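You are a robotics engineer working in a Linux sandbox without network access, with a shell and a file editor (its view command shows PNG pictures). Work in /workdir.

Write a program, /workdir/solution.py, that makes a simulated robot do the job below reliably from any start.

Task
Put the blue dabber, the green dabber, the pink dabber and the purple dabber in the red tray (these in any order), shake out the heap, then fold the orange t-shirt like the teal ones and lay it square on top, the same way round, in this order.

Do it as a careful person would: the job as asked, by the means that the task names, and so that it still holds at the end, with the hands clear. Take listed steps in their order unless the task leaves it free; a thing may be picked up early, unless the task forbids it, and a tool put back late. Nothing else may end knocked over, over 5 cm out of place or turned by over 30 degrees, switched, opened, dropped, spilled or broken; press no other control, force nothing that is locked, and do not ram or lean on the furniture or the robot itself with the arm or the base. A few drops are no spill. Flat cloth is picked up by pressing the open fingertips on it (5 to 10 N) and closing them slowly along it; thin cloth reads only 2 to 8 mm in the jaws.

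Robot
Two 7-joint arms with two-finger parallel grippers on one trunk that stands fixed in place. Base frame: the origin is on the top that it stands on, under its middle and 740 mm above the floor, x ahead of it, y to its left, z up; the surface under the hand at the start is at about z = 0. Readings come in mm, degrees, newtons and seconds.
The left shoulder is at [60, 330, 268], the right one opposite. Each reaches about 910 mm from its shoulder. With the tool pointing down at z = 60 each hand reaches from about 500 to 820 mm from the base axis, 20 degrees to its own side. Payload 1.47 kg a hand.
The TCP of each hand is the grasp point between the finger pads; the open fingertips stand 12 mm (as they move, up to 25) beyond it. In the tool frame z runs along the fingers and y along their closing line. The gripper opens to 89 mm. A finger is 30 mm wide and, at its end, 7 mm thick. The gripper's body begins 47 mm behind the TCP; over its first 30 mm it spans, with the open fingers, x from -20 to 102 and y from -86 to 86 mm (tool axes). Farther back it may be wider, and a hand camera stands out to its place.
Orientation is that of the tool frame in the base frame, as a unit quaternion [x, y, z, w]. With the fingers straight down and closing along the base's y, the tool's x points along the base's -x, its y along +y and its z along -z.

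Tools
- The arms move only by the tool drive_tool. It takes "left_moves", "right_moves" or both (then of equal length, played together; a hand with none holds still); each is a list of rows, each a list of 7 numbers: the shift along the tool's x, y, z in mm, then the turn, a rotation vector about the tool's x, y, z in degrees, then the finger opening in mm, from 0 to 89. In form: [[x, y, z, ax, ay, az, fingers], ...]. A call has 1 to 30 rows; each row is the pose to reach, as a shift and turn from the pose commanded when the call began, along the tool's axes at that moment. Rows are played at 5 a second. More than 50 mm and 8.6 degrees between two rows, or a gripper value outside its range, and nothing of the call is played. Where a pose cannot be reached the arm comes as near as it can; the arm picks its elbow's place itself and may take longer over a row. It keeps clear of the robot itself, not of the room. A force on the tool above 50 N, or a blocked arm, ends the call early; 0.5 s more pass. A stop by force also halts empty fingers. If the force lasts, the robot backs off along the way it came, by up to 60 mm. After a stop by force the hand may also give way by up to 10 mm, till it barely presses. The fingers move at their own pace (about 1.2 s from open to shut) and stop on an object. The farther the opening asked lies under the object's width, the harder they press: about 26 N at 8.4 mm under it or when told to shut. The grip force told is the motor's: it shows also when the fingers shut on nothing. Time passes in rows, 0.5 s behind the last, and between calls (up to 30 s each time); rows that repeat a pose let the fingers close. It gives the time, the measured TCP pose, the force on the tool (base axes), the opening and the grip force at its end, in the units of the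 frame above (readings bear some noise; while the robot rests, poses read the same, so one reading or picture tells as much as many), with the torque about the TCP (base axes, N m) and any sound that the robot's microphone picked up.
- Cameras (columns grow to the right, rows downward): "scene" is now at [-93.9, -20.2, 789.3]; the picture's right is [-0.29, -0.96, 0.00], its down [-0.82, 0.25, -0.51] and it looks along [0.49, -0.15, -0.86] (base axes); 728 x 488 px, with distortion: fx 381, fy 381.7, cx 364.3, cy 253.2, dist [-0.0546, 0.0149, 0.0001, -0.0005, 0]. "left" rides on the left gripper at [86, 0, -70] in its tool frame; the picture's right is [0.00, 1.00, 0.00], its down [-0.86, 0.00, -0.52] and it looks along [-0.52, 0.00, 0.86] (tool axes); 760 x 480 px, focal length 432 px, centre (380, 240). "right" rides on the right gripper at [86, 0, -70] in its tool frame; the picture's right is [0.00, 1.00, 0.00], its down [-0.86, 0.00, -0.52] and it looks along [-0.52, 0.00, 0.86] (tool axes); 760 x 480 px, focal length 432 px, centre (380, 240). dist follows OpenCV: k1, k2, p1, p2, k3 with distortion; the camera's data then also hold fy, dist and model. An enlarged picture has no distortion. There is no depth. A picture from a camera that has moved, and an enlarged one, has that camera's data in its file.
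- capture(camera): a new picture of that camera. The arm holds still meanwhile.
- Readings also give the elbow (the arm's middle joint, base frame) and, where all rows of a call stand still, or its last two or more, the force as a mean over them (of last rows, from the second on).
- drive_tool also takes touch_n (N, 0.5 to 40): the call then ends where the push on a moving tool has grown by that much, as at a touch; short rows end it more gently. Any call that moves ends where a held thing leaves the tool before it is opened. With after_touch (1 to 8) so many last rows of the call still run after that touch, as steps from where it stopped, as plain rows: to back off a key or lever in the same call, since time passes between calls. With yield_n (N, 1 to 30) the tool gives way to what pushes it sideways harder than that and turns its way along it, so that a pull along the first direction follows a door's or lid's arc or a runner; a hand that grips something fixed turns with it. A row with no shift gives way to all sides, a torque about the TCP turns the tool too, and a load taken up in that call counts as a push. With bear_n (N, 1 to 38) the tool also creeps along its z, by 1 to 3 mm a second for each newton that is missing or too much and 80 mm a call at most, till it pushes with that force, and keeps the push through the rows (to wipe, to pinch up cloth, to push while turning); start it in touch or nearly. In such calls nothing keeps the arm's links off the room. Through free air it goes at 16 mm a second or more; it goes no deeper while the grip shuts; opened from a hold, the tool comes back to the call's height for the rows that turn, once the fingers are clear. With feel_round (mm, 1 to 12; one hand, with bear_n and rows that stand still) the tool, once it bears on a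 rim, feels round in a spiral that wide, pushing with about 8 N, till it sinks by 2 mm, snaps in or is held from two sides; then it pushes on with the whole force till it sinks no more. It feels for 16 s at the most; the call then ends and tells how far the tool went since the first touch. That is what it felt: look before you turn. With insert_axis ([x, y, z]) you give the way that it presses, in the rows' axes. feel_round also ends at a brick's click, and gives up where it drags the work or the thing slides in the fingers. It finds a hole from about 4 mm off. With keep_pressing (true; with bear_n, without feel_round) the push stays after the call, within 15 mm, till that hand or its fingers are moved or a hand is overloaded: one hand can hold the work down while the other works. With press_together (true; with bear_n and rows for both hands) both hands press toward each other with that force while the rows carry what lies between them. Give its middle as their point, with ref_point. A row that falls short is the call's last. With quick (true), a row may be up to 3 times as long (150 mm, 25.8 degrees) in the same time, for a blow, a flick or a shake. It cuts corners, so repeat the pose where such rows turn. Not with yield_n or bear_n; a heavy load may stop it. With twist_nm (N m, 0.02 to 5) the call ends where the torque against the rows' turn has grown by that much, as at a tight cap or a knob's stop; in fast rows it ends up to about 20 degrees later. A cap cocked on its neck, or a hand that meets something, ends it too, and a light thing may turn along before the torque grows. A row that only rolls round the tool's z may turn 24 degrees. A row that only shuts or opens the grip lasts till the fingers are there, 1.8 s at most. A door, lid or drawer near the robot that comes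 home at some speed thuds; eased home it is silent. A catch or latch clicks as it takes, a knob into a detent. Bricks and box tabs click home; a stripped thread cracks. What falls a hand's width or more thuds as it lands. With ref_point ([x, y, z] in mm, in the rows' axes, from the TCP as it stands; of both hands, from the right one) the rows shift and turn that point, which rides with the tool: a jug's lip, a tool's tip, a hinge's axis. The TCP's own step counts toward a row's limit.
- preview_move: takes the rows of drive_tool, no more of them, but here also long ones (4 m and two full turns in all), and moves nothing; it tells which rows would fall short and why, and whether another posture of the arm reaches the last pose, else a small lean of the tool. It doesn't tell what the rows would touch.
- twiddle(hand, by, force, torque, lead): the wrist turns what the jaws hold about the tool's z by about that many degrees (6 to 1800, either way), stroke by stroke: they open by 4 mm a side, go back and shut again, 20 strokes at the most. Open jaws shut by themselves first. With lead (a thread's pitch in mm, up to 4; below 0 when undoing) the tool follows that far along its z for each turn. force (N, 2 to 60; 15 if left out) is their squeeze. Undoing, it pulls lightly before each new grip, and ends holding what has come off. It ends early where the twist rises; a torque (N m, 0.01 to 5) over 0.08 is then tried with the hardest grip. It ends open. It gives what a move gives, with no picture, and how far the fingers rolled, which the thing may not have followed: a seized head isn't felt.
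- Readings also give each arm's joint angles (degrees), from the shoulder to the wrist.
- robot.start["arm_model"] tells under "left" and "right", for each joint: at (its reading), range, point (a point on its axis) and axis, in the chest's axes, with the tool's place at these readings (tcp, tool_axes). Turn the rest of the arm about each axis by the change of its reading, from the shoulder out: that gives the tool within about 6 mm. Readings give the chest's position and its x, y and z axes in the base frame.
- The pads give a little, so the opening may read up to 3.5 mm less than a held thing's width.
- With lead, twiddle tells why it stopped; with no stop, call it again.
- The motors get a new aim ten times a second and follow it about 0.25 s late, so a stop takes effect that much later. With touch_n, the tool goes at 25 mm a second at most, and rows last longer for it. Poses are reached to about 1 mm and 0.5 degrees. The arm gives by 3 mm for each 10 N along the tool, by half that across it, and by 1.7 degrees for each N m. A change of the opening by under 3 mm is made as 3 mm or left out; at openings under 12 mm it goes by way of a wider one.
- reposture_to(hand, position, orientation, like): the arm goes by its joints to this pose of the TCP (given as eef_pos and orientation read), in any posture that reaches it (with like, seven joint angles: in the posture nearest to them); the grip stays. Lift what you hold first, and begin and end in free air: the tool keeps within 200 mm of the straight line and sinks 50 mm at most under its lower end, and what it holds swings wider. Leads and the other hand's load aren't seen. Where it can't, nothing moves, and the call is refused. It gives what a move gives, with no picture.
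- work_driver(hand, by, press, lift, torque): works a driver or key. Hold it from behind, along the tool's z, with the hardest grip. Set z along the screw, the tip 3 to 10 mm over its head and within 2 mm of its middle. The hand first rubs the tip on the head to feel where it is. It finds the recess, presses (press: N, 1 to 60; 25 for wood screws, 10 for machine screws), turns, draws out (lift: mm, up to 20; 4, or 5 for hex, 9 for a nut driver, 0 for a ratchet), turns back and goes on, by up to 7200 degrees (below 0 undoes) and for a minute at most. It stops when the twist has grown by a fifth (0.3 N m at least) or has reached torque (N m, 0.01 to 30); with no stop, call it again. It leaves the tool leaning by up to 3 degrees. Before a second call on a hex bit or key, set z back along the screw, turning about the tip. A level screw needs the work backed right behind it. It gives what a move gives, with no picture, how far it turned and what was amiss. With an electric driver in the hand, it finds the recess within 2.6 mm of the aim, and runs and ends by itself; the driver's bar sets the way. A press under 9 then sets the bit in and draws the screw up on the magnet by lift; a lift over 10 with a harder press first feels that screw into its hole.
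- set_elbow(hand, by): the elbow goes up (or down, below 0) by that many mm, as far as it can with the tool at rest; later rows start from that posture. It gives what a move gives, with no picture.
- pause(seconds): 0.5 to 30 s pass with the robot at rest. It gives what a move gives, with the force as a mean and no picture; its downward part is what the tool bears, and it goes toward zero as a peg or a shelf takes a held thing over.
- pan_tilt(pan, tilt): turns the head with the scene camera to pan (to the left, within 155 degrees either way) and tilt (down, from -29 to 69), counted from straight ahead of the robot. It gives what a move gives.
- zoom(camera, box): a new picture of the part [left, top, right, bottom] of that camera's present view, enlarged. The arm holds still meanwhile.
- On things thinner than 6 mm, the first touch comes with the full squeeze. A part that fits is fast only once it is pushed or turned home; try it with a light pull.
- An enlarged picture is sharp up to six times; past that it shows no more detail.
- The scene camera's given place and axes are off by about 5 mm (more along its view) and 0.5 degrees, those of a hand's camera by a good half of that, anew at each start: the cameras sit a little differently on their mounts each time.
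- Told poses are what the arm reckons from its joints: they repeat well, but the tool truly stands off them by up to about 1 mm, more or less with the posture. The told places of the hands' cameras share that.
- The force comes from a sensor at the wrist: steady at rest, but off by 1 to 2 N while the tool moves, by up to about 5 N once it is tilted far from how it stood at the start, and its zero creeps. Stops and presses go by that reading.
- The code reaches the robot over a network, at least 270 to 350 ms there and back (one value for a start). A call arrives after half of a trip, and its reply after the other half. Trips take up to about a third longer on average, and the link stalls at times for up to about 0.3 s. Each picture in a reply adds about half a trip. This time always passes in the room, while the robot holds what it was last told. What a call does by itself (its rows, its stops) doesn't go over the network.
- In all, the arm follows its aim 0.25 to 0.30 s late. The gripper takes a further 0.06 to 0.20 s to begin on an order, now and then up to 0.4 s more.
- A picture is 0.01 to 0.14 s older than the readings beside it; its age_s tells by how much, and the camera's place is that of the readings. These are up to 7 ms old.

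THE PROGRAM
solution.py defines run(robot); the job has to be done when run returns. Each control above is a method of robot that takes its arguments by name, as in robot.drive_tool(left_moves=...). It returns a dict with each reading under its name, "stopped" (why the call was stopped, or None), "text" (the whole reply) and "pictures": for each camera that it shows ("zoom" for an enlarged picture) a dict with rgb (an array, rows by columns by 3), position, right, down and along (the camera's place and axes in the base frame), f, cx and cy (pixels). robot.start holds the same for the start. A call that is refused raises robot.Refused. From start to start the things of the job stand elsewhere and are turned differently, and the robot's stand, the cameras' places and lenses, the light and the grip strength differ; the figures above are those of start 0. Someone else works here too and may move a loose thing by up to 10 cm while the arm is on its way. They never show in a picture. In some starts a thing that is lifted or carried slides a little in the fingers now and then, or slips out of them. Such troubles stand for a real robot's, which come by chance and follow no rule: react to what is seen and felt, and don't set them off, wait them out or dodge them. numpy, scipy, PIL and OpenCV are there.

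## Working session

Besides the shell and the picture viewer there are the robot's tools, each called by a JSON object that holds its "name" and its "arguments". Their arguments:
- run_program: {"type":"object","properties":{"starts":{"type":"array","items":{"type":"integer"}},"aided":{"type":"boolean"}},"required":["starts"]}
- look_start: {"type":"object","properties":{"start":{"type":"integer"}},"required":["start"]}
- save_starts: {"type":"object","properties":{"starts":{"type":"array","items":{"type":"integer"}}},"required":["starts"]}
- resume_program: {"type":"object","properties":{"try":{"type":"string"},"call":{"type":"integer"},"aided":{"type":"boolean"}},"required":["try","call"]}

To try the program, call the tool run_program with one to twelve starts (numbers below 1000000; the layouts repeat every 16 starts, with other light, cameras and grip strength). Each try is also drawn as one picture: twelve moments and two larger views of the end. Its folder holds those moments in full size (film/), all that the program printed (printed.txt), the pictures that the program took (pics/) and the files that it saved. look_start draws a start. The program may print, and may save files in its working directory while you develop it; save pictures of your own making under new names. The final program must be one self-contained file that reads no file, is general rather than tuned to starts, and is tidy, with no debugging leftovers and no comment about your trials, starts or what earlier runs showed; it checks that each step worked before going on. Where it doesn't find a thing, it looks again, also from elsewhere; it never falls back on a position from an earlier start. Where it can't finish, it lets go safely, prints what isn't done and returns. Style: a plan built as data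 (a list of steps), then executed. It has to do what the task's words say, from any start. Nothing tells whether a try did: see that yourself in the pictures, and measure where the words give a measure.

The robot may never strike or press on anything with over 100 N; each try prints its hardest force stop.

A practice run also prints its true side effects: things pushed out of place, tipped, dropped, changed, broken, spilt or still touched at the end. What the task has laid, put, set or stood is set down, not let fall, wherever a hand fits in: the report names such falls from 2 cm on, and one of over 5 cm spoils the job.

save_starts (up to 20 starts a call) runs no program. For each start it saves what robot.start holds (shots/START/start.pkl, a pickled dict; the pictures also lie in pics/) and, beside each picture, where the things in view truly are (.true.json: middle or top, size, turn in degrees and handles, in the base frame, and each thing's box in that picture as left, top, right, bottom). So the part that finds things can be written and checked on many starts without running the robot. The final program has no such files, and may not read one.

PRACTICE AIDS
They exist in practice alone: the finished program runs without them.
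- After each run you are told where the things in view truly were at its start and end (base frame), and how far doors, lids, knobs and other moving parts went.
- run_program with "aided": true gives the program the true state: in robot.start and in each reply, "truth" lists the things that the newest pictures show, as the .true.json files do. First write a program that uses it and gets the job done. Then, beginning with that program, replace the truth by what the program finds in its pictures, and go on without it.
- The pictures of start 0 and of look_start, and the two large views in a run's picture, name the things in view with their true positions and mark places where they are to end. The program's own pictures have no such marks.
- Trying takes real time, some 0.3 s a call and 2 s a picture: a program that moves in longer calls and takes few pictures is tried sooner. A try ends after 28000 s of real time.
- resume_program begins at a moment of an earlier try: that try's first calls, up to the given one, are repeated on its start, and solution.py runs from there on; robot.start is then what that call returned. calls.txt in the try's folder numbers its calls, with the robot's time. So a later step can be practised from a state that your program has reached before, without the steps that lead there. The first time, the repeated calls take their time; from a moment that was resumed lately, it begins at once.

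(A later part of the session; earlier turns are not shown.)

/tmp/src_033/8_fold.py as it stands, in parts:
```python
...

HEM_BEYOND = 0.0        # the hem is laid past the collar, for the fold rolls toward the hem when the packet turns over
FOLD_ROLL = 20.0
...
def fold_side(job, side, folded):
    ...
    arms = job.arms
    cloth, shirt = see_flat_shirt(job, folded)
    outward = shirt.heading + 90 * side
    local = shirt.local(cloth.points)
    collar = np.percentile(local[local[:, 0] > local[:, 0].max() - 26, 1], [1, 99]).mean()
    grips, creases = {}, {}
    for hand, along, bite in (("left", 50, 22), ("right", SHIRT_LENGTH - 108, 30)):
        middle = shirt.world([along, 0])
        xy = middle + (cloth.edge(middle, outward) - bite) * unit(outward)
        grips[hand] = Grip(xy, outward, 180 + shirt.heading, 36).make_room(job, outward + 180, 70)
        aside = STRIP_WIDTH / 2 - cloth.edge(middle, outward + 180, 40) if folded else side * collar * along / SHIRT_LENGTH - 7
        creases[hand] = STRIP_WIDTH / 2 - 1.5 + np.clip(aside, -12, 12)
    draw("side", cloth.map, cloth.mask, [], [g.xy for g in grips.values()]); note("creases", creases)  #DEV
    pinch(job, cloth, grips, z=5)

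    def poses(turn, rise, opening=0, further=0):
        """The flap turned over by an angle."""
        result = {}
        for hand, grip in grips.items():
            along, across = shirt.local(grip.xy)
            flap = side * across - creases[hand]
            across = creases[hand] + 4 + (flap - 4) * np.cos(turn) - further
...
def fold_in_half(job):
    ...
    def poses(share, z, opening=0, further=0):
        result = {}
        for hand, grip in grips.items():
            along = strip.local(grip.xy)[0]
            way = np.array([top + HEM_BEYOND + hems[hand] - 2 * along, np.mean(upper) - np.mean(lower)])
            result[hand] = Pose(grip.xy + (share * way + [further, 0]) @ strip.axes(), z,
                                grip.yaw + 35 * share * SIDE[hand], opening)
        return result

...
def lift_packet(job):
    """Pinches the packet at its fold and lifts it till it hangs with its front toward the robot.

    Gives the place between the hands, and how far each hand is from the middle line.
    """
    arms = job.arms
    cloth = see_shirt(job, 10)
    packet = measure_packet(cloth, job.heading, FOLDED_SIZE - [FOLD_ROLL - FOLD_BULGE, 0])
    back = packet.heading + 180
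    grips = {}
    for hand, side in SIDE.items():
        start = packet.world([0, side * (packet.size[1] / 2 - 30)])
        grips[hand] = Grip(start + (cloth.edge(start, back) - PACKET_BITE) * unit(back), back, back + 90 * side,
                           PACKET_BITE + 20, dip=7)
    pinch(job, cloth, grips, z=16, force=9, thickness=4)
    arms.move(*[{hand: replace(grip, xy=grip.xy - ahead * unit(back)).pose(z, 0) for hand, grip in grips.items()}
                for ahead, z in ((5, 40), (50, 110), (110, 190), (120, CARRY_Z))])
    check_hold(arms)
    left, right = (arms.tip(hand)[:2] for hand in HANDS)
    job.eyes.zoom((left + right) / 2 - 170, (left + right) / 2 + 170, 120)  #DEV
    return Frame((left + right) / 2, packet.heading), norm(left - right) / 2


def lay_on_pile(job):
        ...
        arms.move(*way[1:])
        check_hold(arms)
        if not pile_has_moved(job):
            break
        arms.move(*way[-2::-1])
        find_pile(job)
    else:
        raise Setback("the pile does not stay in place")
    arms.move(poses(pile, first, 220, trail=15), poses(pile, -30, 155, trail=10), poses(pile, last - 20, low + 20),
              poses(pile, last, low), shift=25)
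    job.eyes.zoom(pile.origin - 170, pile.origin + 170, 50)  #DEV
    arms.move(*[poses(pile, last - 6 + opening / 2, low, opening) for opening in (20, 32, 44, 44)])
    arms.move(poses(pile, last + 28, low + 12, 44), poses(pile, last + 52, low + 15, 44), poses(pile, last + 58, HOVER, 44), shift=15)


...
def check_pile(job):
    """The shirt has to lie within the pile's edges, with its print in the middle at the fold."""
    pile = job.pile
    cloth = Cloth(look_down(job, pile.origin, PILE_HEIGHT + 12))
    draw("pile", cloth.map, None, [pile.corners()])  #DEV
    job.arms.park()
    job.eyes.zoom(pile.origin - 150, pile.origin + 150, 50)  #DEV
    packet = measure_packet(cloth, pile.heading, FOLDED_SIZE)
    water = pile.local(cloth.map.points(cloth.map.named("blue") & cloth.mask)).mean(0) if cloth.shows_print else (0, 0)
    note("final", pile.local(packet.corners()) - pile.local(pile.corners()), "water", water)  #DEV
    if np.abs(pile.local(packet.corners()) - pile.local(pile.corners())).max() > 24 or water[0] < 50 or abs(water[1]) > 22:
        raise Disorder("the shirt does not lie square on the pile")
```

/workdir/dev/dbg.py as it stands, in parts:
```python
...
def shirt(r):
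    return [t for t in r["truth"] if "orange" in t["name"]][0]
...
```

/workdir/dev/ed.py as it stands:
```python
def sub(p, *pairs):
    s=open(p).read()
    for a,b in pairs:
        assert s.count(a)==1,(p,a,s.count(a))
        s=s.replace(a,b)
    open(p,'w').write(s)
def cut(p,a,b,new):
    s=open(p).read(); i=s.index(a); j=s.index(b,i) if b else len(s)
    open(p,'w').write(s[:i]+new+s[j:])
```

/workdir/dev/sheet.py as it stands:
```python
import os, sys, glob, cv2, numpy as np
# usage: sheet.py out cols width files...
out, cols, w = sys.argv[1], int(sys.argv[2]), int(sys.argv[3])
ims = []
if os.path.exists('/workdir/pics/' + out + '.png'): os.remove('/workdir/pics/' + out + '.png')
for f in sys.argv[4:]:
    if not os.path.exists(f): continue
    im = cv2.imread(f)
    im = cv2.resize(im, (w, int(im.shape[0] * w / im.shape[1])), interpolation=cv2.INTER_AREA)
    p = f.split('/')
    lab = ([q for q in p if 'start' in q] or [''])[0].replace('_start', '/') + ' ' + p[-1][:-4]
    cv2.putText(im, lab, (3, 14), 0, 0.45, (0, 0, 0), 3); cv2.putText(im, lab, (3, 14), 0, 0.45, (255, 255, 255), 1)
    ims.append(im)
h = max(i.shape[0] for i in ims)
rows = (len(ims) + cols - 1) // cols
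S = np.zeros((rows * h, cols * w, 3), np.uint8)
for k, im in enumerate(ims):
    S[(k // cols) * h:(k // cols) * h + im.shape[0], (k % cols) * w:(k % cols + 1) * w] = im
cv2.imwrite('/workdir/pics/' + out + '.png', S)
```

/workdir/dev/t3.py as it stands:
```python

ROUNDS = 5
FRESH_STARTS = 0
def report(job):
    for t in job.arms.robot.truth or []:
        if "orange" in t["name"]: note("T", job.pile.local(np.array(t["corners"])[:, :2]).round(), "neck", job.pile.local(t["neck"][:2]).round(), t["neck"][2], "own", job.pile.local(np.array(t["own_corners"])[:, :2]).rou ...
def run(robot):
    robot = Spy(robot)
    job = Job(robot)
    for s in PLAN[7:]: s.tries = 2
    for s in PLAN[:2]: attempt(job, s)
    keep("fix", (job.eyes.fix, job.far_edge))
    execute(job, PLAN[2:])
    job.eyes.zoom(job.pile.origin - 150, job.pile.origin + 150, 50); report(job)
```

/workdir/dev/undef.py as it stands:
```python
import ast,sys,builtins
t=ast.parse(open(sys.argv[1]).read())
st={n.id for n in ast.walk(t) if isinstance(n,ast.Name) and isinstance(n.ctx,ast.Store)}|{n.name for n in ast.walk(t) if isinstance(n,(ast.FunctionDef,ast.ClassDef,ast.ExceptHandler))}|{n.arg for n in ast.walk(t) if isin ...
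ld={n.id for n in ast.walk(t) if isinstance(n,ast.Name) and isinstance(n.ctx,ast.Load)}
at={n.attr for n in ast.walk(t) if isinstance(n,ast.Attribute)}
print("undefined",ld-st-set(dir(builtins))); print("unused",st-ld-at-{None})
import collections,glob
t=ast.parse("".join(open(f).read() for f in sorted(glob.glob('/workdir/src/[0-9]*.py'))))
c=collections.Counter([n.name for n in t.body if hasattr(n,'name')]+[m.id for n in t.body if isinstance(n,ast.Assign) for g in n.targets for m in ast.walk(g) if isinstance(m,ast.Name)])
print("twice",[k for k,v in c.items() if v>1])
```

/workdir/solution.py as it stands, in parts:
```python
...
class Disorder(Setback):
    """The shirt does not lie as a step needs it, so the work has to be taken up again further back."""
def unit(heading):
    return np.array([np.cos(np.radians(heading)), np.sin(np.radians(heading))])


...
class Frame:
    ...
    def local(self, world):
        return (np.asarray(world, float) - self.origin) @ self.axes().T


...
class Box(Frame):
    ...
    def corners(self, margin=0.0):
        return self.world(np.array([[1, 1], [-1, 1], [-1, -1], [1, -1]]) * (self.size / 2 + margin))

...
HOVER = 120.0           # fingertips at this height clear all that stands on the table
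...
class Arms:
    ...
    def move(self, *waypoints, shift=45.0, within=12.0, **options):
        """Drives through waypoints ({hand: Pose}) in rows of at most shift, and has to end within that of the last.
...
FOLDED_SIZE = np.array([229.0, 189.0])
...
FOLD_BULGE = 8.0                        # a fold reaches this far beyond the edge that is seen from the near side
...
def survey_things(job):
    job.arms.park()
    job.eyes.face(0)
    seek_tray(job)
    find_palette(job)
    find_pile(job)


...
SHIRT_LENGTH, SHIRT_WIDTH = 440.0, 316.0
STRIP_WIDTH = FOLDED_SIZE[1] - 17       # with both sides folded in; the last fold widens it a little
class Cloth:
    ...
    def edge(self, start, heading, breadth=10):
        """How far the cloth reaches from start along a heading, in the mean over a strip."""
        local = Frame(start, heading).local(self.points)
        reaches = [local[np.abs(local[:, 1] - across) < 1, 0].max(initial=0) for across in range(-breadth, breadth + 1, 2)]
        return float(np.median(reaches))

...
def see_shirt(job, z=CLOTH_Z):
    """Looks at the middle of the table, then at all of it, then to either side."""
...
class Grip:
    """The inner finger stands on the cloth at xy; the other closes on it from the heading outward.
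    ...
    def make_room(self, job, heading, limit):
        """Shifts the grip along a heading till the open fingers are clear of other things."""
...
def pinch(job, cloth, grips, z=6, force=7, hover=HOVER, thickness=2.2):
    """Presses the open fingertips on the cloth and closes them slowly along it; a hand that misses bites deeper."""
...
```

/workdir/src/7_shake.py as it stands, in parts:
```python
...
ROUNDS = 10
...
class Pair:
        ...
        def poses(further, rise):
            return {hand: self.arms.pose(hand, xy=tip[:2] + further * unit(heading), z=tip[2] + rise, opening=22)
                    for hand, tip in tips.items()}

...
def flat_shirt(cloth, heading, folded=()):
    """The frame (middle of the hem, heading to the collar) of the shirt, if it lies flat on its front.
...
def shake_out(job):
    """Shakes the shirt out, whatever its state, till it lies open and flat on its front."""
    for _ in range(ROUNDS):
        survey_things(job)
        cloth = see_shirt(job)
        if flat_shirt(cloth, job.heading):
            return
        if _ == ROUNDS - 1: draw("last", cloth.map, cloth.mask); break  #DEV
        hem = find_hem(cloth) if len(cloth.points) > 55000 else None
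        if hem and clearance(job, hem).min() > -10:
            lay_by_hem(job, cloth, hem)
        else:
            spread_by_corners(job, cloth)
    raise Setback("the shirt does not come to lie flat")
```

```bash
cd /workdir && cat > /tmp/e.py <<'EOF'
exec(open('/workdir/dev/ed.py').read())
cut('/workdir/src/8_fold.py','HEM_BEYOND = ','CARRY_Z','''FIRST_CREASE_IN = 7.0   # the first fold rolls outward by about this much under the second
TABLE_PACKET_SIZE = FOLDED_SIZE - [12, 0]
STRIP_BITE, PACKET_BITE = 26.0, 42.0
''')
sub('/workdir/src/8_fold.py',
('top + HEM_BEYOND + hems','top + hems'),
('FOLDED_SIZE - [FOLD_ROLL - FOLD_BULGE, 0]','TABLE_PACKET_SIZE'),
('''        xy = middle + (cloth.edge(middle, outward) - bite) * unit(outward)
        grips[hand] = Grip(xy, outward, 180 + shirt.heading, 36).make_room(job, outward + 180, 70)
        aside = STRIP_WIDTH / 2 - cloth.edge(middle, outward + 180, 40) if folded else side * collar * along / SHIRT_LENGTH - 7
''','''        out = cloth.edge(middle, outward) - bite
        grips[hand] = Grip(middle + out * unit(outward), outward, 180 + shirt.heading, 36)
        grips[hand].make_room(job, outward + 180, max(out - STRIP_WIDTH / 2 - 15, 10))
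        if folded:
            aside = STRIP_WIDTH / 2 - cloth.edge(middle, outward + 180, 40)
        else:
            aside = side * collar * along / SHIRT_LENGTH - FIRST_CREASE_IN
'''),
('pinch(job, cloth, grips, z=5)','pinch(job, cloth, grips, z=5, thickness=1.5)'),
('''    arms.move(*[poses(pile, last - 6 + opening / 2, low, opening) for opening in (20, 32, 44, 44)])
    arms.move(poses(pile, last + 28, low + 12, 44), poses(pile, last + 52, low + 15, 44), poses(pile, last + 58, HOVER, 44), shift=15)
''','''    wide = PACKET_BITE + 10
    arms.move(*[poses(pile, last - 6 + opening / 2, low, opening) for opening in (20, 35, wide, wide)])
    arms.move(*[poses(pile, last + wide + further, z, wide) for further, z in ((-20, low + 12), (12, low + 15), (18, HOVER))],
              shift=15)
'''),
('poses(pile, first, 220, trail=15), poses(pile, -30, 155, trail=10)','poses(pile, first, 254 - PACKET_BITE, trail=15), poses(pile, -32, 150, trail=10)'),
('''    if np.abs(pile.local(packet.corners()) - pile.local''','''    report(job); job.n = getattr(job, "n", 0) + 1  #DEV
    if job.n <= FORCED: raise Disorder("forced")  #DEV
    if np.abs(pile.local(packet.corners()) - pile.local'''))
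sub('/workdir/src/7_shake.py',
('''    for _ in range(ROUNDS):
        survey_things(job)
        cloth = see_shirt(job)
        if flat_shirt(cloth, job.heading):
            return
        if _ == ROUNDS - 1''','''    for shaken in range(ROUNDS):
        survey_things(job)
        cloth = see_shirt(job)
        if shaken and flat_shirt(cloth, job.heading):
            return
        if shaken == ROUNDS - 1'''))
EOF
python3 /tmp/e.py && sed -i 's/^ROUNDS = 5/ROUNDS = 8/; s/^FRESH_STARTS = 0/FRESH_STARTS = 1\nFORCED = 1/' dev/t3.py && sed -i 's/for s in PLAN\[7:\]: s.tries = 2/for s in PLAN[7:]: s.tries = 2/' dev/t3.py && ./build.sh dev/t3.py && python3 dev/undef.py solution.py; head -5 dev/t3.py
```

```text
undefined set()
unused {'START', '_', '__getattr__', 'run'}
twice []

ROUNDS = 8
FRESH_STARTS = 1
FORCED = 1
def report(job):
```

{"name": "run_program", "arguments": {"starts": [112,113,116,117,118,119,120,121,123,124,126,127], "aided": true}}

```text
start 112: the program ran to its end; ended at 707 s after 369 calls; force stops 0; side effects: none; picture: runs/034_start112/film.png
truly, at the start (base frame, mm): dabber middle [461.0, -480.0, 31.0], turned -93.0 degrees; red tray top [264.0, -322.0, 4.0], turned 93.0 degrees; dabber middle [465.0, -400.0, 31.0], turned -93.0 degrees; dabber middle [389.0, -476.0, 31.0], turned -93.0 degrees; dabber middle [393.0, -396.0, 31.0], turned -93.0 degrees; orange t-shirt middle [305.0, -37.0, 33.0], its own corners (two of the hem, then the upper outer ends) [[231.0, -35.0, 2.0], [295.0, -30.0, 2.0], [346.0, -134.0, 1.0], [248.0, 41.0, 1.0]], the middle of its top edge [394.0, -54.0, 2.0], 20% lying open; white palette middle [427.0, -438.0, 5.0], turned 87.0 degrees; red tray middle [264.0, -322.0, 15.0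], turned 93.0 degrees; grey shirt tray middle [98.0, -604.0, 43.0], turned 88.0 degrees; folded teal t-shirt middle [365.0, 315.0, 31.0], turned 118.0 degrees; folded teal t-shirt middle [359.0, 311.0, 10.0], turned 116.0 degrees
truly, at the end (base frame, mm): dabber middle [228.0, -291.0, 31.0], turned -59.0 degrees; red tray top [264.0, -322.0, 4.0], turned 93.0 degrees; dabber middle [231.0, -362.0, 31.0], turned -92.0 degrees; dabber middle [288.0, -287.0, 31.0], turned -58.0 degrees; dabber middle [294.0, -358.0, 31.0], turned -88.0 degrees; orange t-shirt middle [379.0, 321.0, 55.0], its own corners (two of the hem, then the upper outer ends) [[303.0, 228.0, 43.0], [257.0, 323.0, 47.0], [374.0, 261.0, 66.0], [332.0, 332.0, 61.0]], the middle of its top edge [278.0, 269.0, 43.0], 27% lying open; folded teal t-shirt middle [365.0, 316.0, 31.0], turned 118.0 degrees; white palette middle [427.0, -438.0, 5.0], turned 87.0 degrees; folded teal t-shirt middle [359.0, 311.0, 10.0], turned 116.0 degrees; red tray middle [264.0, -322.0, 15.0], turned 93.0 degrees
see that it lies square on the pile: forced
Done.

start 113: the program ran to its end; ended at 780 s after 407 calls; force stops 0; side effects: none; picture: runs/034_start113/film.png
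truly, at the start (base frame, mm): dabber middle [399.0, -312.0, 31.0], turned 99.0 degrees; red tray top [269.0, -328.0, 4.0], turned 93.0 degrees; dabber middle [412.0, -391.0, 31.0], turned 99.0 degrees; dabber middle [470.0, -301.0, 31.0], turned 99.0 degrees; dabber middle [483.0, -380.0, 31.0], turned 99.0 degrees; orange t-shirt middle [295.0, -3.0, 33.0], its own corners (two of the hem, then the upper outer ends) [[369.0, -5.0, 2.0], [305.0, -10.0, 2.0], [254.0, 94.0, 1.0], [352.0, -81.0, 1.0]], the middle of its top edge [206.0, 14.0, 2.0], 20% lying open; red tray middle [269.0, -328.0, 15.0], turned 93.0 degrees; white palette middle [441.0, -346.0, 5.0], turned -81.0 degrees; grey shirt tray middle [96.0, -562.0, 43.0], turned 88.0 degrees
truly, at the end (base frame, mm): dabber middle [238.0, -295.0, 31.0], turned 107.0 degrees; red tray top [269.0, -327.0, 4.0], turned 93.0 degrees; dabber middle [241.0, -366.0, 31.0], turned 98.0 degrees; dabber middle [296.0, -290.0, 31.0], turned 105.0 degrees; dabber middle [300.0, -361.0, 31.0], turned 99.0 degrees; orange t-shirt middle [344.0, 334.0, 56.0], its own corners (two of the hem, then the upper outer ends) [[248.0, 304.0, 48.0], [242.0, 386.0, 48.0], [331.0, 270.0, 65.0], [328.0, 365.0, 59.0]], the middle of its top edge [241.0, 377.0, 51.0], 26% lying open; folded teal t-shirt middle [332.0, 339.0, 31.0], turned 80.0 degrees; white palette middle [441.0, -346.0, 5.0], turned -81.0 degrees; folded teal t-shirt middle [322.0, 342.0, 10.0], turned 78.0 degrees; red tray middle [269.0, -327.0, 15.0], turned 93.0 degrees
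see that it lies square on the pile: forced
Done.

start 116: the program ran to its end; ended at 481 s after 258 calls; force stops 0; side effects: none; picture: runs/034_start116/film.png
truly, at the start (base frame, mm): dabber middle [547.0, -382.0, 31.0], turned -95.0 degrees; red tray top [313.0, -269.0, 4.0], turned 80.0 degrees; dabber middle [554.0, -302.0, 31.0], turned -95.0 degrees; dabber middle [475.0, -375.0, 31.0], turned -95.0 degrees; dabber middle [483.0, -296.0, 31.0], turned -95.0 degrees; orange t-shirt middle [345.0, -3.0, 33.0], its own corners (two of the hem, then the upper outer ends) [[419.0, -5.0, 2.0], [355.0, -10.0, 2.0], [304.0, 94.0, 1.0], [402.0, -81.0, 1.0]], the middle of its top edge [256.0, 14.0, 2.0], 20% lying open; white palette middle [515.0, -339.0, 5.0], turned 85.0 degrees; red tray middle [313.0, -269.0, 15.0], turned 80.0 degrees; grey shirt tray middle [118.0, -557.0, 43.0], turned 87.0 degrees
truly, at the end (base frame, mm): dabber middle [275.0, -295.0, 31.0], turned -80.0 degrees; red tray top [313.0, -269.0, 4.0], turned 80.0 degrees; dabber middle [290.0, -224.0, 31.0], turned -75.0 degrees; dabber middle [335.0, -307.0, 31.0], turned -85.0 degrees; dabber middle [348.0, -237.0, 31.0], turned -82.0 degrees; orange t-shirt middle [345.0, -3.0, 11.0], its own corners (two of the hem, then the upper outer ends) [[490.0, -182.0, 5.0], [256.0, -150.0, 2.0], [290.0, 177.0, 1.0], [222.0, -43.0, 5.0]], the middle of its top edge [383.0, 159.0, 15.0], 46% lying open; folded teal t-shirt middle [369.0, 358.0, 31.0], turned 62.0 degrees; folded teal t-shirt middle [361.0, 354.0, 10.0], turned 59.0 degrees; white palette middle [515.0, -339.0, 5.0], turned 85.0 degrees; red tray middle [313.0, -269.0, 15.0], turned 80.0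 degrees
see that it lies square on the pile: forced
shake out the heap and lay the shirt flat: there is no room for the fingers
shake out the heap and lay the shirt flat: there is no room for the fingers
Not done: shake out the heap and lay the shirt flat; fold in the left side; fold in the right side; fold the shirt in half; lay it on the teal pile; see that it lies square on the pile; see that the dabbers are still in the tray

start 117: the program ran to its end; ended at 720 s after 364 calls; force stops 0; side effects: none; picture: runs/034_start117/film.png
truly, at the start (base frame, mm): dabber middle [403.0, -346.0, 31.0], turned 157.0 degrees; red tray top [249.0, -317.0, 4.0], turned 88.0 degrees; dabber middle [477.0, -377.0, 31.0], turned 157.0 degrees; dabber middle [431.0, -279.0, 31.0], turned 157.0 degrees; dabber middle [505.0, -310.0, 31.0], turned 157.0 degrees; orange t-shirt middle [295.0, -53.0, 33.0], its own corners (two of the hem, then the upper outer ends) [[369.0, -55.0, 2.0], [305.0, -60.0, 2.0], [254.0, 44.0, 1.0], [352.0, -131.0, 1.0]], the middle of its top edge [206.0, -36.0, 2.0], 20% lying open; white palette middle [454.0, -328.0, 5.0], turned -23.0 degrees; red tray middle [249.0, -317.0, 15.0], turned 88.0 degrees; folded teal t-shirt middle [349.0, 259.0, 31.0], turned 102.0 degrees; folded teal t-shirt middle [338.0, 247.0, 10.0], turned 100.0 degrees
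truly, at the end (base frame, mm): dabber middle [217.0, -349.0, 31.0], turned 152.0 degrees; red tray top [249.0, -317.0, 4.0], turned 88.0 degrees; dabber middle [218.0, -276.0, 31.0], turned 175.0 degrees; dabber middle [278.0, -351.0, 31.0], turned 143.0 degrees; dabber middle [280.0, -277.0, 31.0], turned 170.0 degrees; orange t-shirt middle [359.0, 257.0, 56.0], its own corners (two of the hem, then the upper outer ends) [[278.0, 198.0, 43.0], [246.0, 273.0, 51.0], [327.0, 272.0, 55.0], [307.0, 256.0, 59.0]], the middle of its top edge [247.0, 247.0, 43.0], 27% lying open; white palette middle [454.0, -328.0, 5.0], turned -23.0 degrees; folded teal t-shirt middle [349.0, 259.0, 31.0], turned 102.0 degrees; folded teal t-shirt middle [338.0, 247.0, 10.0], turned 100.0 degrees; red tray middle [249.0, -317.0, 15.0], turned 88.0 degrees
see that it lies square on the pile: forced
Done.

start 118: the program ran to its end; ended at 875 s after 461 calls; force stops 0; side effects: none; picture: runs/034_start118/film.png
truly, at the start (base frame, mm): dabber middle [543.0, -245.0, 31.0], turned 59.0 degrees; red tray top [314.0, -367.0, 4.0], turned 97.0 degrees; dabber middle [503.0, -314.0, 31.0], turned 59.0 degrees; dabber middle [605.0, -282.0, 31.0], turned 59.0 degrees; dabber middle [565.0, -351.0, 31.0], turned 59.0 degrees; orange t-shirt middle [395.0, -53.0, 33.0], its own corners (two of the hem, then the upper outer ends) [[469.0, -55.0, 2.0], [405.0, -60.0, 2.0], [354.0, 44.0, 1.0], [452.0, -131.0, 1.0]], the middle of its top edge [306.0, -36.0, 2.0], 20% lying open; red tray middle [314.0, -367.0, 15.0], turned 97.0 degrees; white palette middle [554.0, -298.0, 5.0], turned -121.0 degrees; grey shirt tray middle [206.0, -610.0, 43.0], turned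 89.0 degrees
truly, at the end (base frame, mm): dabber middle [279.0, -334.0, 31.0], turned 49.0 degrees; red tray top [314.0, -367.0, 4.0], turned 97.0 degrees; dabber middle [287.0, -407.0, 31.0], turned 39.0 degrees; dabber middle [339.0, -327.0, 31.0], turned 55.0 degrees; dabber middle [348.0, -401.0, 31.0], turned 48.0 degrees; orange t-shirt middle [467.0, 347.0, 55.0], its own corners (two of the hem, then the upper outer ends) [[401.0, 263.0, 44.0], [355.0, 344.0, 52.0], [426.0, 312.0, 58.0], [420.0, 344.0, 59.0]], the middle of its top edge [372.0, 289.0, 50.0], 28% lying open; folded teal t-shirt middle [449.0, 339.0, 31.0], turned 116.0 degrees; folded teal t-shirt middle [441.0, 334.0, 10.0], turned 113.0 degrees; red tray middle [314.0, -367.0, 15.0], turned 97.0 degrees; white palette middle [554.0, -298.0, 5.0], turned -121.0 degrees; grey shirt tray middle [206.0, -610.0, 43.0], turned 89.0 degrees
see that it lies square on the pile: forced
shake out the heap and lay the shirt flat: the shirt does not come to lie flat
see that it lies square on the pile: the shirt does not lie square on the pile
Not done: see that it lies square on the pile; see that the dabbers are still in the tray

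start 119: the program ran to its end; ended at 740 s after 387 calls; force stops 0; side effects: none; picture: runs/034_start119/film.png
truly, at the start (base frame, mm): dabber middle [543.0, -319.0, 31.0], turned -74.0 degrees; red tray top [259.0, -260.0, 4.0], turned 62.0 degrees; dabber middle [521.0, -242.0, 31.0], turned -74.0 degrees; dabber middle [474.0, -339.0, 31.0], turned -74.0 degrees; dabber middle [452.0, -262.0, 31.0], turned -74.0 degrees; orange t-shirt middle [355.0, 13.0, 33.0], its own corners (two of the hem, then the upper outer ends) [[281.0, 15.0, 2.0], [345.0, 20.0, 2.0], [396.0, -84.0, 1.0], [298.0, 91.0, 1.0]], the middle of its top edge [444.0, -4.0, 2.0], 20% lying open; white palette middle [497.0, -290.0, 5.0], turned 106.0 degrees; grey shirt tray middle [127.0, -553.0, 43.0], turned 89.0 degrees; red tray middle [259.0, -260.0, 15.0], turned 62.0 degrees
truly, at the end (base frame, mm): dabber middle [220.0, -275.0, 31.0], turned -57.0 degrees; red tray top [259.0, -260.0, 4.0], turned 62.0 degrees; dabber middle [262.0, -301.0, 31.0], turned -77.0 degrees; dabber middle [241.0, -213.0, 31.0], turned -40.0 degrees; dabber middle [295.0, -238.0, 31.0], turned -63.0 degrees; orange t-shirt middle [396.0, 292.0, 56.0], its own corners (two of the hem, then the upper outer ends) [[308.0, 274.0, 53.0], [290.0, 328.0, 50.0], [362.0, 309.0, 54.0], [362.0, 250.0, 64.0]], the middle of its top edge [281.0, 315.0, 49.0], 25% lying open; folded teal t-shirt middle [382.0, 295.0, 31.0], turned 89.0 degrees; folded teal t-shirt middle [371.0, 294.0, 10.0], turned 86.0 degrees; white palette middle [497.0, -290.0, 5.0], turned 106.0 degrees; red tray middle [259.0, -260.0, 15.0], turned 62.0 degrees; grey shirt tray middle [127.0, -553.0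, 43.0], turned 89.0 degrees
see that it lies square on the pile: forced
Done.

start 120: the program ran to its end; ended at 658 s after 339 calls; force stops 0; side effects: none; picture: runs/034_start120/film.png
truly, at the start (base frame, mm): dabber middle [543.0, -341.0, 31.0], turned -80.0 degrees; red tray top [240.0, -292.0, 4.0], turned 118.0 degrees; dabber middle [529.0, -263.0, 31.0], turned -80.0 degrees; dabber middle [472.0, -354.0, 31.0], turned -80.0 degrees; dabber middle [458.0, -275.0, 31.0], turned -80.0 degrees; orange t-shirt middle [345.0, -3.0, 33.0], its own corners (two of the hem, then the upper outer ends) [[419.0, -5.0, 2.0], [355.0, -10.0, 2.0], [304.0, 94.0, 1.0], [402.0, -81.0, 1.0]], the middle of its top edge [256.0, 14.0, 2.0], 20% lying open; red tray middle [240.0, -292.0, 15.0], turned 118.0 degrees; white palette middle [500.0, -308.0, 5.0], turned 100.0 degrees; grey shirt tray middle [160.0, -560.0, 43.0], turned 92.0 degrees; folded teal t-shirt middle [436.0, 324.0, 31.0], turned 74.0 degrees; folded teal t-shirt middle [426.0, 323.0, 10.0], turned 72.0 degrees
truly, at the end (base frame, mm): dabber middle [196.0, -271.0, 31.0], turned -56.0 degrees; red tray top [241.0, -292.0, 4.0], turned 118.0 degrees; dabber middle [231.0, -335.0, 31.0], turned -90.0 degrees; dabber middle [250.0, -242.0, 31.0], turned -52.0 degrees; dabber middle [284.0, -307.0, 31.0], turned -82.0 degrees; orange t-shirt middle [450.0, 319.0, 56.0], its own corners (two of the hem, then the upper outer ends) [[332.0, 289.0, 49.0], [364.0, 390.0, 43.0], [397.0, 282.0, 70.0], [429.0, 361.0, 59.0]], the middle of its top edge [343.0, 336.0, 43.0], 26% lying open; folded teal t-shirt middle [436.0, 324.0, 31.0], turned 74.0 degrees; folded teal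 t-shirt middle [426.0, 323.0, 10.0], turned 72.0 degrees; white palette middle [505.0, -307.0, 5.0], turned 98.0 degrees; red tray middle [241.0, -292.0, 15.0], turned 118.0 degrees; grey shirt tray middle [160.0, -560.0, 43.0], turned 92.0 degrees
see that it lies square on the pile: forced
Done.

start 121: the program ran to its end; ended at 660 s after 336 calls; force stops 0; side effects: none; picture: runs/034_start121/film.png
truly, at the start (base frame, mm): dabber middle [550.0, -425.0, 31.0], turned -91.0 degrees; red tray top [312.0, -340.0, 4.0], turned 85.0 degrees; dabber middle [552.0, -345.0, 31.0], turned -91.0 degrees; dabber middle [478.0, -424.0, 31.0], turned -91.0 degrees; dabber middle [480.0, -344.0, 31.0], turned -91.0 degrees; orange t-shirt middle [355.0, -37.0, 33.0], its own corners (two of the hem, then the upper outer ends) [[281.0, -35.0, 2.0], [345.0, -30.0, 2.0], [396.0, -134.0, 1.0], [298.0, 41.0, 1.0]], the middle of its top edge [444.0, -54.0, 2.0], 20% lying open; red tray middle [312.0, -340.0, 15.0], turned 85.0 degrees; grey shirt tray middle [135.0, -608.0, 43.0], turned 89.0 degrees; white palette middle [515.0, -384.0, 5.0], turned 89.0 degrees; folded teal t-shirt middle [402.0, 303.0, 31.0], turned 69.0 degrees; folded teal t-shirt middle [393.0, 300.0, 10.0], turned 66.0 degrees
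truly, at the end (base frame, mm): dabber middle [279.0, -374.0, 31.0], turned -91.0 degrees; red tray top [312.0, -340.0, 4.0], turned 85.0 degrees; dabber middle [287.0, -301.0, 31.0], turned -82.0 degrees; dabber middle [337.0, -382.0, 31.0], turned -81.0 degrees; dabber middle [347.0, -306.0, 31.0], turned -84.0 degrees; orange t-shirt middle [416.0, 301.0, 56.0], its own corners (two of the hem, then the upper outer ends) [[308.0, 287.0, 43.0], [346.0, 367.0, 47.0], [418.0, 366.0, 59.0], [363.0, 326.0, 64.0]], the middle of its top edge [311.0, 345.0, 43.0], 26% lying open; folded teal t-shirt middle [402.0, 303.0, 31.0], turned 69.0 degrees; folded teal t-shirt middle [393.0, 300.0, 10.0], turned 66.0 degrees; white palette middle [515.0, -384.0, 5.0], turned 89.0 degrees; red tray middle [312.0, -340.0, 15.0], turned 85.0 degrees
see that it lies square on the pile: the shirt is not folded neatly
see that it lies square on the pile: the shirt is not folded neatly
Not done: see that it lies square on the pile; see that the dabbers are still in the tray

start 123: the program crashed; ended at 142 s after 97 calls; force stops 0; side effects: none; picture: runs/034_start123/film.png
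truly, at the start (base frame, mm): dabber middle [501.0, -314.0, 31.0], turned 85.0 degrees; red tray top [321.0, -301.0, 4.0], turned 94.0 degrees; dabber middle [493.0, -394.0, 31.0], turned 85.0 degrees; dabber middle [572.0, -321.0, 31.0], turned 85.0 degrees; dabber middle [565.0, -400.0, 31.0], turned 85.0 degrees; orange t-shirt middle [395.0, -3.0, 33.0], its own corners (two of the hem, then the upper outer ends) [[469.0, -5.0, 2.0], [405.0, -10.0, 2.0], [354.0, 94.0, 1.0], [452.0, -81.0, 1.0]], the middle of its top edge [306.0, 14.0, 2.0], 20% lying open; grey shirt tray middle [222.0, -553.0, 43.0], turned 90.0 degrees; white palette middle [533.0, -357.0, 5.0], turned -95.0 degrees; red tray middle [321.0, -301.0, 15.0], turned 94.0 degrees
truly, at the end (base frame, mm): dabber middle [291.0, -340.0, 31.0], turned 80.0 degrees; red tray top [321.0, -301.0, 4.0], turned 94.0 degrees; dabber middle [286.0, -267.0, 31.0], turned 109.0 degrees; dabber middle [351.0, -336.0, 31.0], turned 83.0 degrees; dabber middle [346.0, -263.0, 31.0], turned 106.0 degrees; orange t-shirt middle [395.0, -3.0, 33.0], its own corners (two of the hem, then the upper outer ends) [[469.0, -5.0, 2.0], [405.0, -10.0, 2.0], [354.0, 94.0, 1.0], [452.0, -81.0, 1.0]], the middle of its top edge [306.0, 14.0, 2.0], 20% lying open; folded teal t-shirt middle [490.0, 364.0, 31.0], turned 84.0 degrees; folded teal t-shirt middle [480.0, 367.0, 10.0], turned 81.0 degrees; white palette middle [533.0, -357.0, 5.0], turned -95.0 degrees; red tray middle [321.0, -301.0, 15.0], turned 94.0 degrees; grey shirt tray middle [222.0, -553.0, 43.0], turned 90.0 degrees
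shake out the heap and lay the shirt flat: the teal pile is nowhere to be seen
shake out the heap and lay the shirt flat: the teal pile is nowhere to be seen
Not done: shake out the heap and lay the shirt flat; fold in the left side; fold in the right side; fold the shirt in half; lay it on the teal pile; see that it lies square on the pile; see that the dabbers are still in the tray
Traceback (most recent call last):
  File "solution.py", line 1607, in run
    job.eyes.zoom(job.pile.origin - 150, job.pile.origin + 150, 50); report(job)
                  ^^^^^^^^^^^^^^^
AttributeError: 'NoneType' object has no attribute 'origin'

start 124: the program ran to its end; ended at 717 s after 363 calls; force stops 0; side effects: none; picture: runs/034_start124/film.png
truly, at the start (base frame, mm): dabber middle [553.0, -432.0, 31.0], turned -82.0 degrees; red tray top [321.0, -320.0, 4.0], turned 84.0 degrees; dabber middle [542.0, -353.0, 31.0], turned -82.0 degrees; dabber middle [482.0, -442.0, 31.0], turned -82.0 degrees; dabber middle [471.0, -363.0, 31.0], turned -82.0 degrees; orange t-shirt middle [355.0, 13.0, 33.0], its own corners (two of the hem, then the upper outer ends) [[281.0, 15.0, 2.0], [345.0, 20.0, 2.0], [396.0, -84.0, 1.0], [298.0, 91.0, 1.0]], the middle of its top edge [444.0, -4.0, 2.0], 20% lying open; white palette middle [512.0, -398.0, 5.0], turned 98.0 degrees; red tray middle [321.0, -320.0, 15.0], turned 84.0 degrees; grey shirt tray middle [137.0, -559.0, 43.0], turned 91.0 degrees
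truly, at the end (base frame, mm): dabber middle [283.0, -348.0, 31.0], turned -76.0 degrees; red tray top [321.0, -320.0, 4.0], turned 84.0 degrees; dabber middle [291.0, -275.0, 31.0], turned -67.0 degrees; dabber middle [340.0, -354.0, 31.0], turned -74.0 degrees; dabber middle [352.0, -282.0, 31.0], turned -68.0 degrees; orange t-shirt middle [450.0, 368.0, 56.0], its own corners (two of the hem, then the upper outer ends) [[344.0, 367.0, 43.0], [368.0, 451.0, 49.0], [399.0, 367.0, 60.0], [434.0, 418.0, 50.0]], the middle of its top edge [337.0, 395.0, 47.0], 25% lying open; folded teal t-shirt middle [433.0, 381.0, 31.0], turned 67.0 degrees; folded teal t-shirt middle [424.0, 376.0, 10.0], turned 65.0 degrees; white palette middle [512.0, -398.0, 5.0], turned 98.0 degrees; red tray middle [321.0, -320.0, 15.0], turned 84.0 degrees; grey shirt tray middle [137.0, -559.0, 43.0], turned 91.0 degrees
see that it lies square on the pile: forced
Done.

start 126: the program ran to its end; ended at 797 s after 413 calls; force stops 1, the hardest at 50 N; side effects: none; picture: runs/034_start126/film.png
truly, at the start (base frame, mm): dabber middle [542.0, -356.0, 31.0], turned 69.0 degrees; red tray top [299.0, -248.0, 4.0], turned 88.0 degrees; dabber middle [513.0, -431.0, 31.0], turned 69.0 degrees; dabber middle [609.0, -382.0, 31.0], turned 69.0 degrees; dabber middle [581.0, -457.0, 31.0], turned 69.0 degrees; orange t-shirt middle [395.0, -3.0, 33.0], its own corners (two of the hem, then the upper outer ends) [[469.0, -5.0, 2.0], [405.0, -10.0, 2.0], [354.0, 94.0, 1.0], [452.0, -81.0, 1.0]], the middle of its top edge [306.0, 14.0, 2.0], 20% lying open; grey shirt tray middle [189.0, -550.0, 43.0], turned 90.0 degrees; white palette middle [561.0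, -406.0, 5.0], turned -111.0 degrees; red tray middle [299.0, -248.0, 15.0], turned 88.0 degrees
truly, at the end (base frame, mm): dabber middle [276.0, -283.0, 31.0], turned 85.0 degrees; red tray top [299.0, -248.0, 4.0], turned 88.0 degrees; dabber middle [278.0, -209.0, 31.0], turned 112.0 degrees; dabber middle [335.0, -286.0, 31.0], turned 84.0 degrees; dabber middle [338.0, -212.0, 31.0], turned 106.0 degrees; orange t-shirt middle [405.0, -24.0, 9.0], its own corners (two of the hem, then the upper outer ends) [[179.0, -57.0, 9.0], [195.0, 73.0, 14.0], [476.0, 27.0, 26.0], [516.0, -54.0, 24.0]], the middle of its top edge [602.0, -43.0, 2.0], 50% lying open; folded teal t-shirt middle [442.0, 321.0, 31.0], turned 91.0 degrees; folded teal t-shirt middle [432.0, 318.0, 10.0], turned 88.0 degrees; white palette middle [561.0, -406.0, 5.0], turned -111.0 degrees; red tray middle [299.0, -248.0, 15.0], turned 88.0 degrees; grey shirt tray middle [189.0, -550.0, 43.0], turned 90.0 degrees
see that it lies square on the pile: forced
shake out the heap and lay the shirt flat: stopped in row 12 (left hand): the force on the tool passed its limit at 50 N (the readings are from after the stop) (hand on the other arm); the commanded pose is now the measured one
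fold the shirt in half: the shirt does not lie straight and flat
Not done: fold the shirt in half; lay it on the teal pile; see that it lies square on the pile; see that the dabbers are still in the tray

start 127: the program ran to its end; ended at 640 s after 340 calls; force stops 0; side effects: none; picture: runs/034_start127/film.png
truly, at the start (base frame, mm): dabber middle [592.0, -397.0, 31.0], turned -91.0 degrees; red tray top [329.0, -324.0, 4.0], turned 81.0 degrees; dabber middle [594.0, -317.0, 31.0], turned -91.0 degrees; dabber middle [520.0, -395.0, 31.0], turned -91.0 degrees; dabber middle [522.0, -315.0, 31.0], turned -91.0 degrees; orange t-shirt middle [405.0, -37.0, 33.0], its own corners (two of the hem, then the upper outer ends) [[331.0, -35.0, 2.0], [395.0, -30.0, 2.0], [446.0, -134.0, 1.0], [348.0, 41.0, 1.0]], the middle of its top edge [494.0, -54.0, 2.0], 20% lying open; grey shirt tray middle [202.0, -613.0, 43.0], turned 88.0 degrees; red tray middle [329.0, -324.0, 15.0], turned 81.0 degrees; white palette middle [557.0, -356.0, 5.0], turned 89.0 degrees; folded teal t-shirt middle [439.0, 258.0, 31.0], turned 75.0 degrees; folded teal t-shirt middle [430.0, 258.0, 10.0], turned 72.0 degrees
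truly, at the end (base frame, mm): dabber middle [298.0, -354.0, 31.0], turned -90.0 degrees; red tray top [329.0, -324.0, 4.0], turned 81.0 degrees; dabber middle [311.0, -282.0, 31.0], turned -82.0 degrees; dabber middle [358.0, -365.0, 31.0], turned -90.0 degrees; dabber middle [370.0, -292.0, 31.0], turned -86.0 degrees; orange t-shirt middle [453.0, 253.0, 55.0], its own corners (two of the hem, then the upper outer ends) [[336.0, 223.0, 44.0], [359.0, 322.0, 50.0], [417.0, 201.0, 65.0], [407.0, 254.0, 50.0]], the middle of its top edge [347.0, 301.0, 45.0], 27% lying open; folded teal t-shirt middle [440.0, 258.0, 31.0], turned 75.0 degrees; red tray middle [329.0, -324.0, 15.0], turned 81.0 degrees; folded teal t-shirt middle [430.0, 258.0, 10.0], turned 72.0 degrees; white palette middle [557.0, -356.0, 5.0], turned 89.0 degrees; grey shirt tray middle [202.0, -613.0, 43.0], turned 88.0 degrees
see that it lies square on the pile: forced
Done.
```

```bash
cd /workdir && cat > dev/tab.sh <<'XEOF'
#!/bin/bash
cd /workdir/runs; for d in $1*; do python3 - $d <<'EOF'
import sys,re
d=sys.argv[1]; L=open(d+'/log.txt').read().split('\n')
w=lambda l: '/'.join(re.findall(r' w([\d.]+)',l))
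n=lambda s: ' '.join(str(round(float(x))) for x in re.findall(r'-?\d+\.?\d*',s))
for i in [k for k,l in enumerate(L) if 'lift_packet' in l]:
    p0=[l for l in L[:i] if l.startswith('    packet')][-1]
    rest=L[i:i+40]
    g=lambda s:([l for l in rest if l.startswith('    '+s)] or [''])[0]
    sz=lambda x: n(re.findall(r'\[([^\]]*)\]',x)[1]) if x else ''
    print(d[9:].ljust(7),w(L[i-1]),w(L[i]),'|',sz(p0),'>',sz(g('packet')),g('packet')[-2:],'|',n(g('final')),'| neck',n(g('T ').split('neck')[-1].split('own')[0]),'top',g('T ')[-4:-2])
EOF
done
XEOF
chmod +x dev/tab.sh; dev/tab.sh 034; python3 dev/sheet.py a 7 270 runs/034*/d*_pile.png
```

```text
112     7.7/8.4 7.3/7.9 | 218 182 > 220 180 95 | -6 1 4 -8 11 1 2 10 74 -10 | neck -106 -10 43 top 75
112     8.4/8.4 7.9/7.7 | 220 182 > 214 186 96 | 0 3 15 -1 18 3 3 6 82 -7 | neck -96 2 43 top 80
113     9.1/8.7 8.4/8.0 | 219 178 > 222 176 95 | -1 -3 6 -14 16 -1 8 10 83 0 | neck -97 3 43 top 82
113     8.0/7.6 7.6/7.2 | 227 176 > 215 184 95 | -4 -3 10 2 5 8 -9 2 68 18 | neck -96 24 51 top 81
116     8.3/7.7 8.0/7.7 | 222 190 > 217 200 94 | -3 8 9 5 12 -6 0 -4 72 -4 | neck -99 -7 44 top 78
117     6.8/8.8 6.8/8.5 | 219 185 > 219 205 91 | -6 8 4 0 11 -16 1 -8 71 -19 | neck -101 -15 43 top 79
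117     8.2/7.5 8.2/7.1 | 221 190 > 223 194 91 | -1 1 5 7 0 2 -6 -4 69 2 | neck -102 11 43 top 80
118     8.1/8.5 7.0/8.1 | 216 183 > 210 190 94 | -4 9 17 -18 41 -18 20 9 90 -8 | neck -81 -22 53 top 73
118     7.8/8.5 7.0/8.1 | 220 186 > 210 195 94 | -4 8 16 -13 36 -19 16 2 89 -6 | neck -92 -12 50 top 84
119     8.3/8.8 7.5/8.1 | 220 189 > 218 189 95 | -8 -4 3 -4 2 -3 -8 -4 64 -14 | neck -105 5 43 top 83
119     9.6/8.3 9.1/8.1 | 222 173 > 224 180 93 | -5 -10 0 -10 0 0 -5 0 70 0 | neck -102 16 49 top 81
120     8.0/8.4 7.3/8.0 | 220 176 > 218 184 94 | -7 -1 4 -8 10 -3 -1 4 70 -6 | neck -102 -2 45 top 75
120     7.3/8.4 7.3/8.0 | 218 182 > 215 188 92 | 1 3 15 3 15 3 1 3 72 3 | neck -93 -14 43 top 78
121     8.1/8.1 7.5/7.3 | 226 180 > 207 187 61 |  | neck  top 
121     8.3/8.3 7.5/8.1 | 222 179 > 175 192 66 |  | neck -103 4 43 top 80
124     8.0/8.3 7.7/8.0 | 219 179 > 226 181 95 | -5 2 -2 -2 2 6 -2 10 63 3 | neck -106 6 43 top 79
124     7.7/9.0 7.0/8.0 | 218 186 > 219 198 87 | -17 20 -5 -12 24 -19 11 12 74 -16 | neck -95 -27 47 top 85
126     8.5/8.8 8.0/8.0 | 224 182 > 222 184 96 | 6 -8 14 -8 14 -3 6 -3 88 -22 | neck -103 1 52 top 81
127     8.4/8.0 8.0/7.6 | 226 184 > 216 188 93 | 2 -2 14 -7 18 -6 6 -1 75 -5 | neck -102 0 43 top 76
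127     8.4/8.0 8.0/7.2 | 219 180 > 211 187 94 | -4 2 14 -2 18 0 0 5 74 13 | neck -102 17 45 top 75
```

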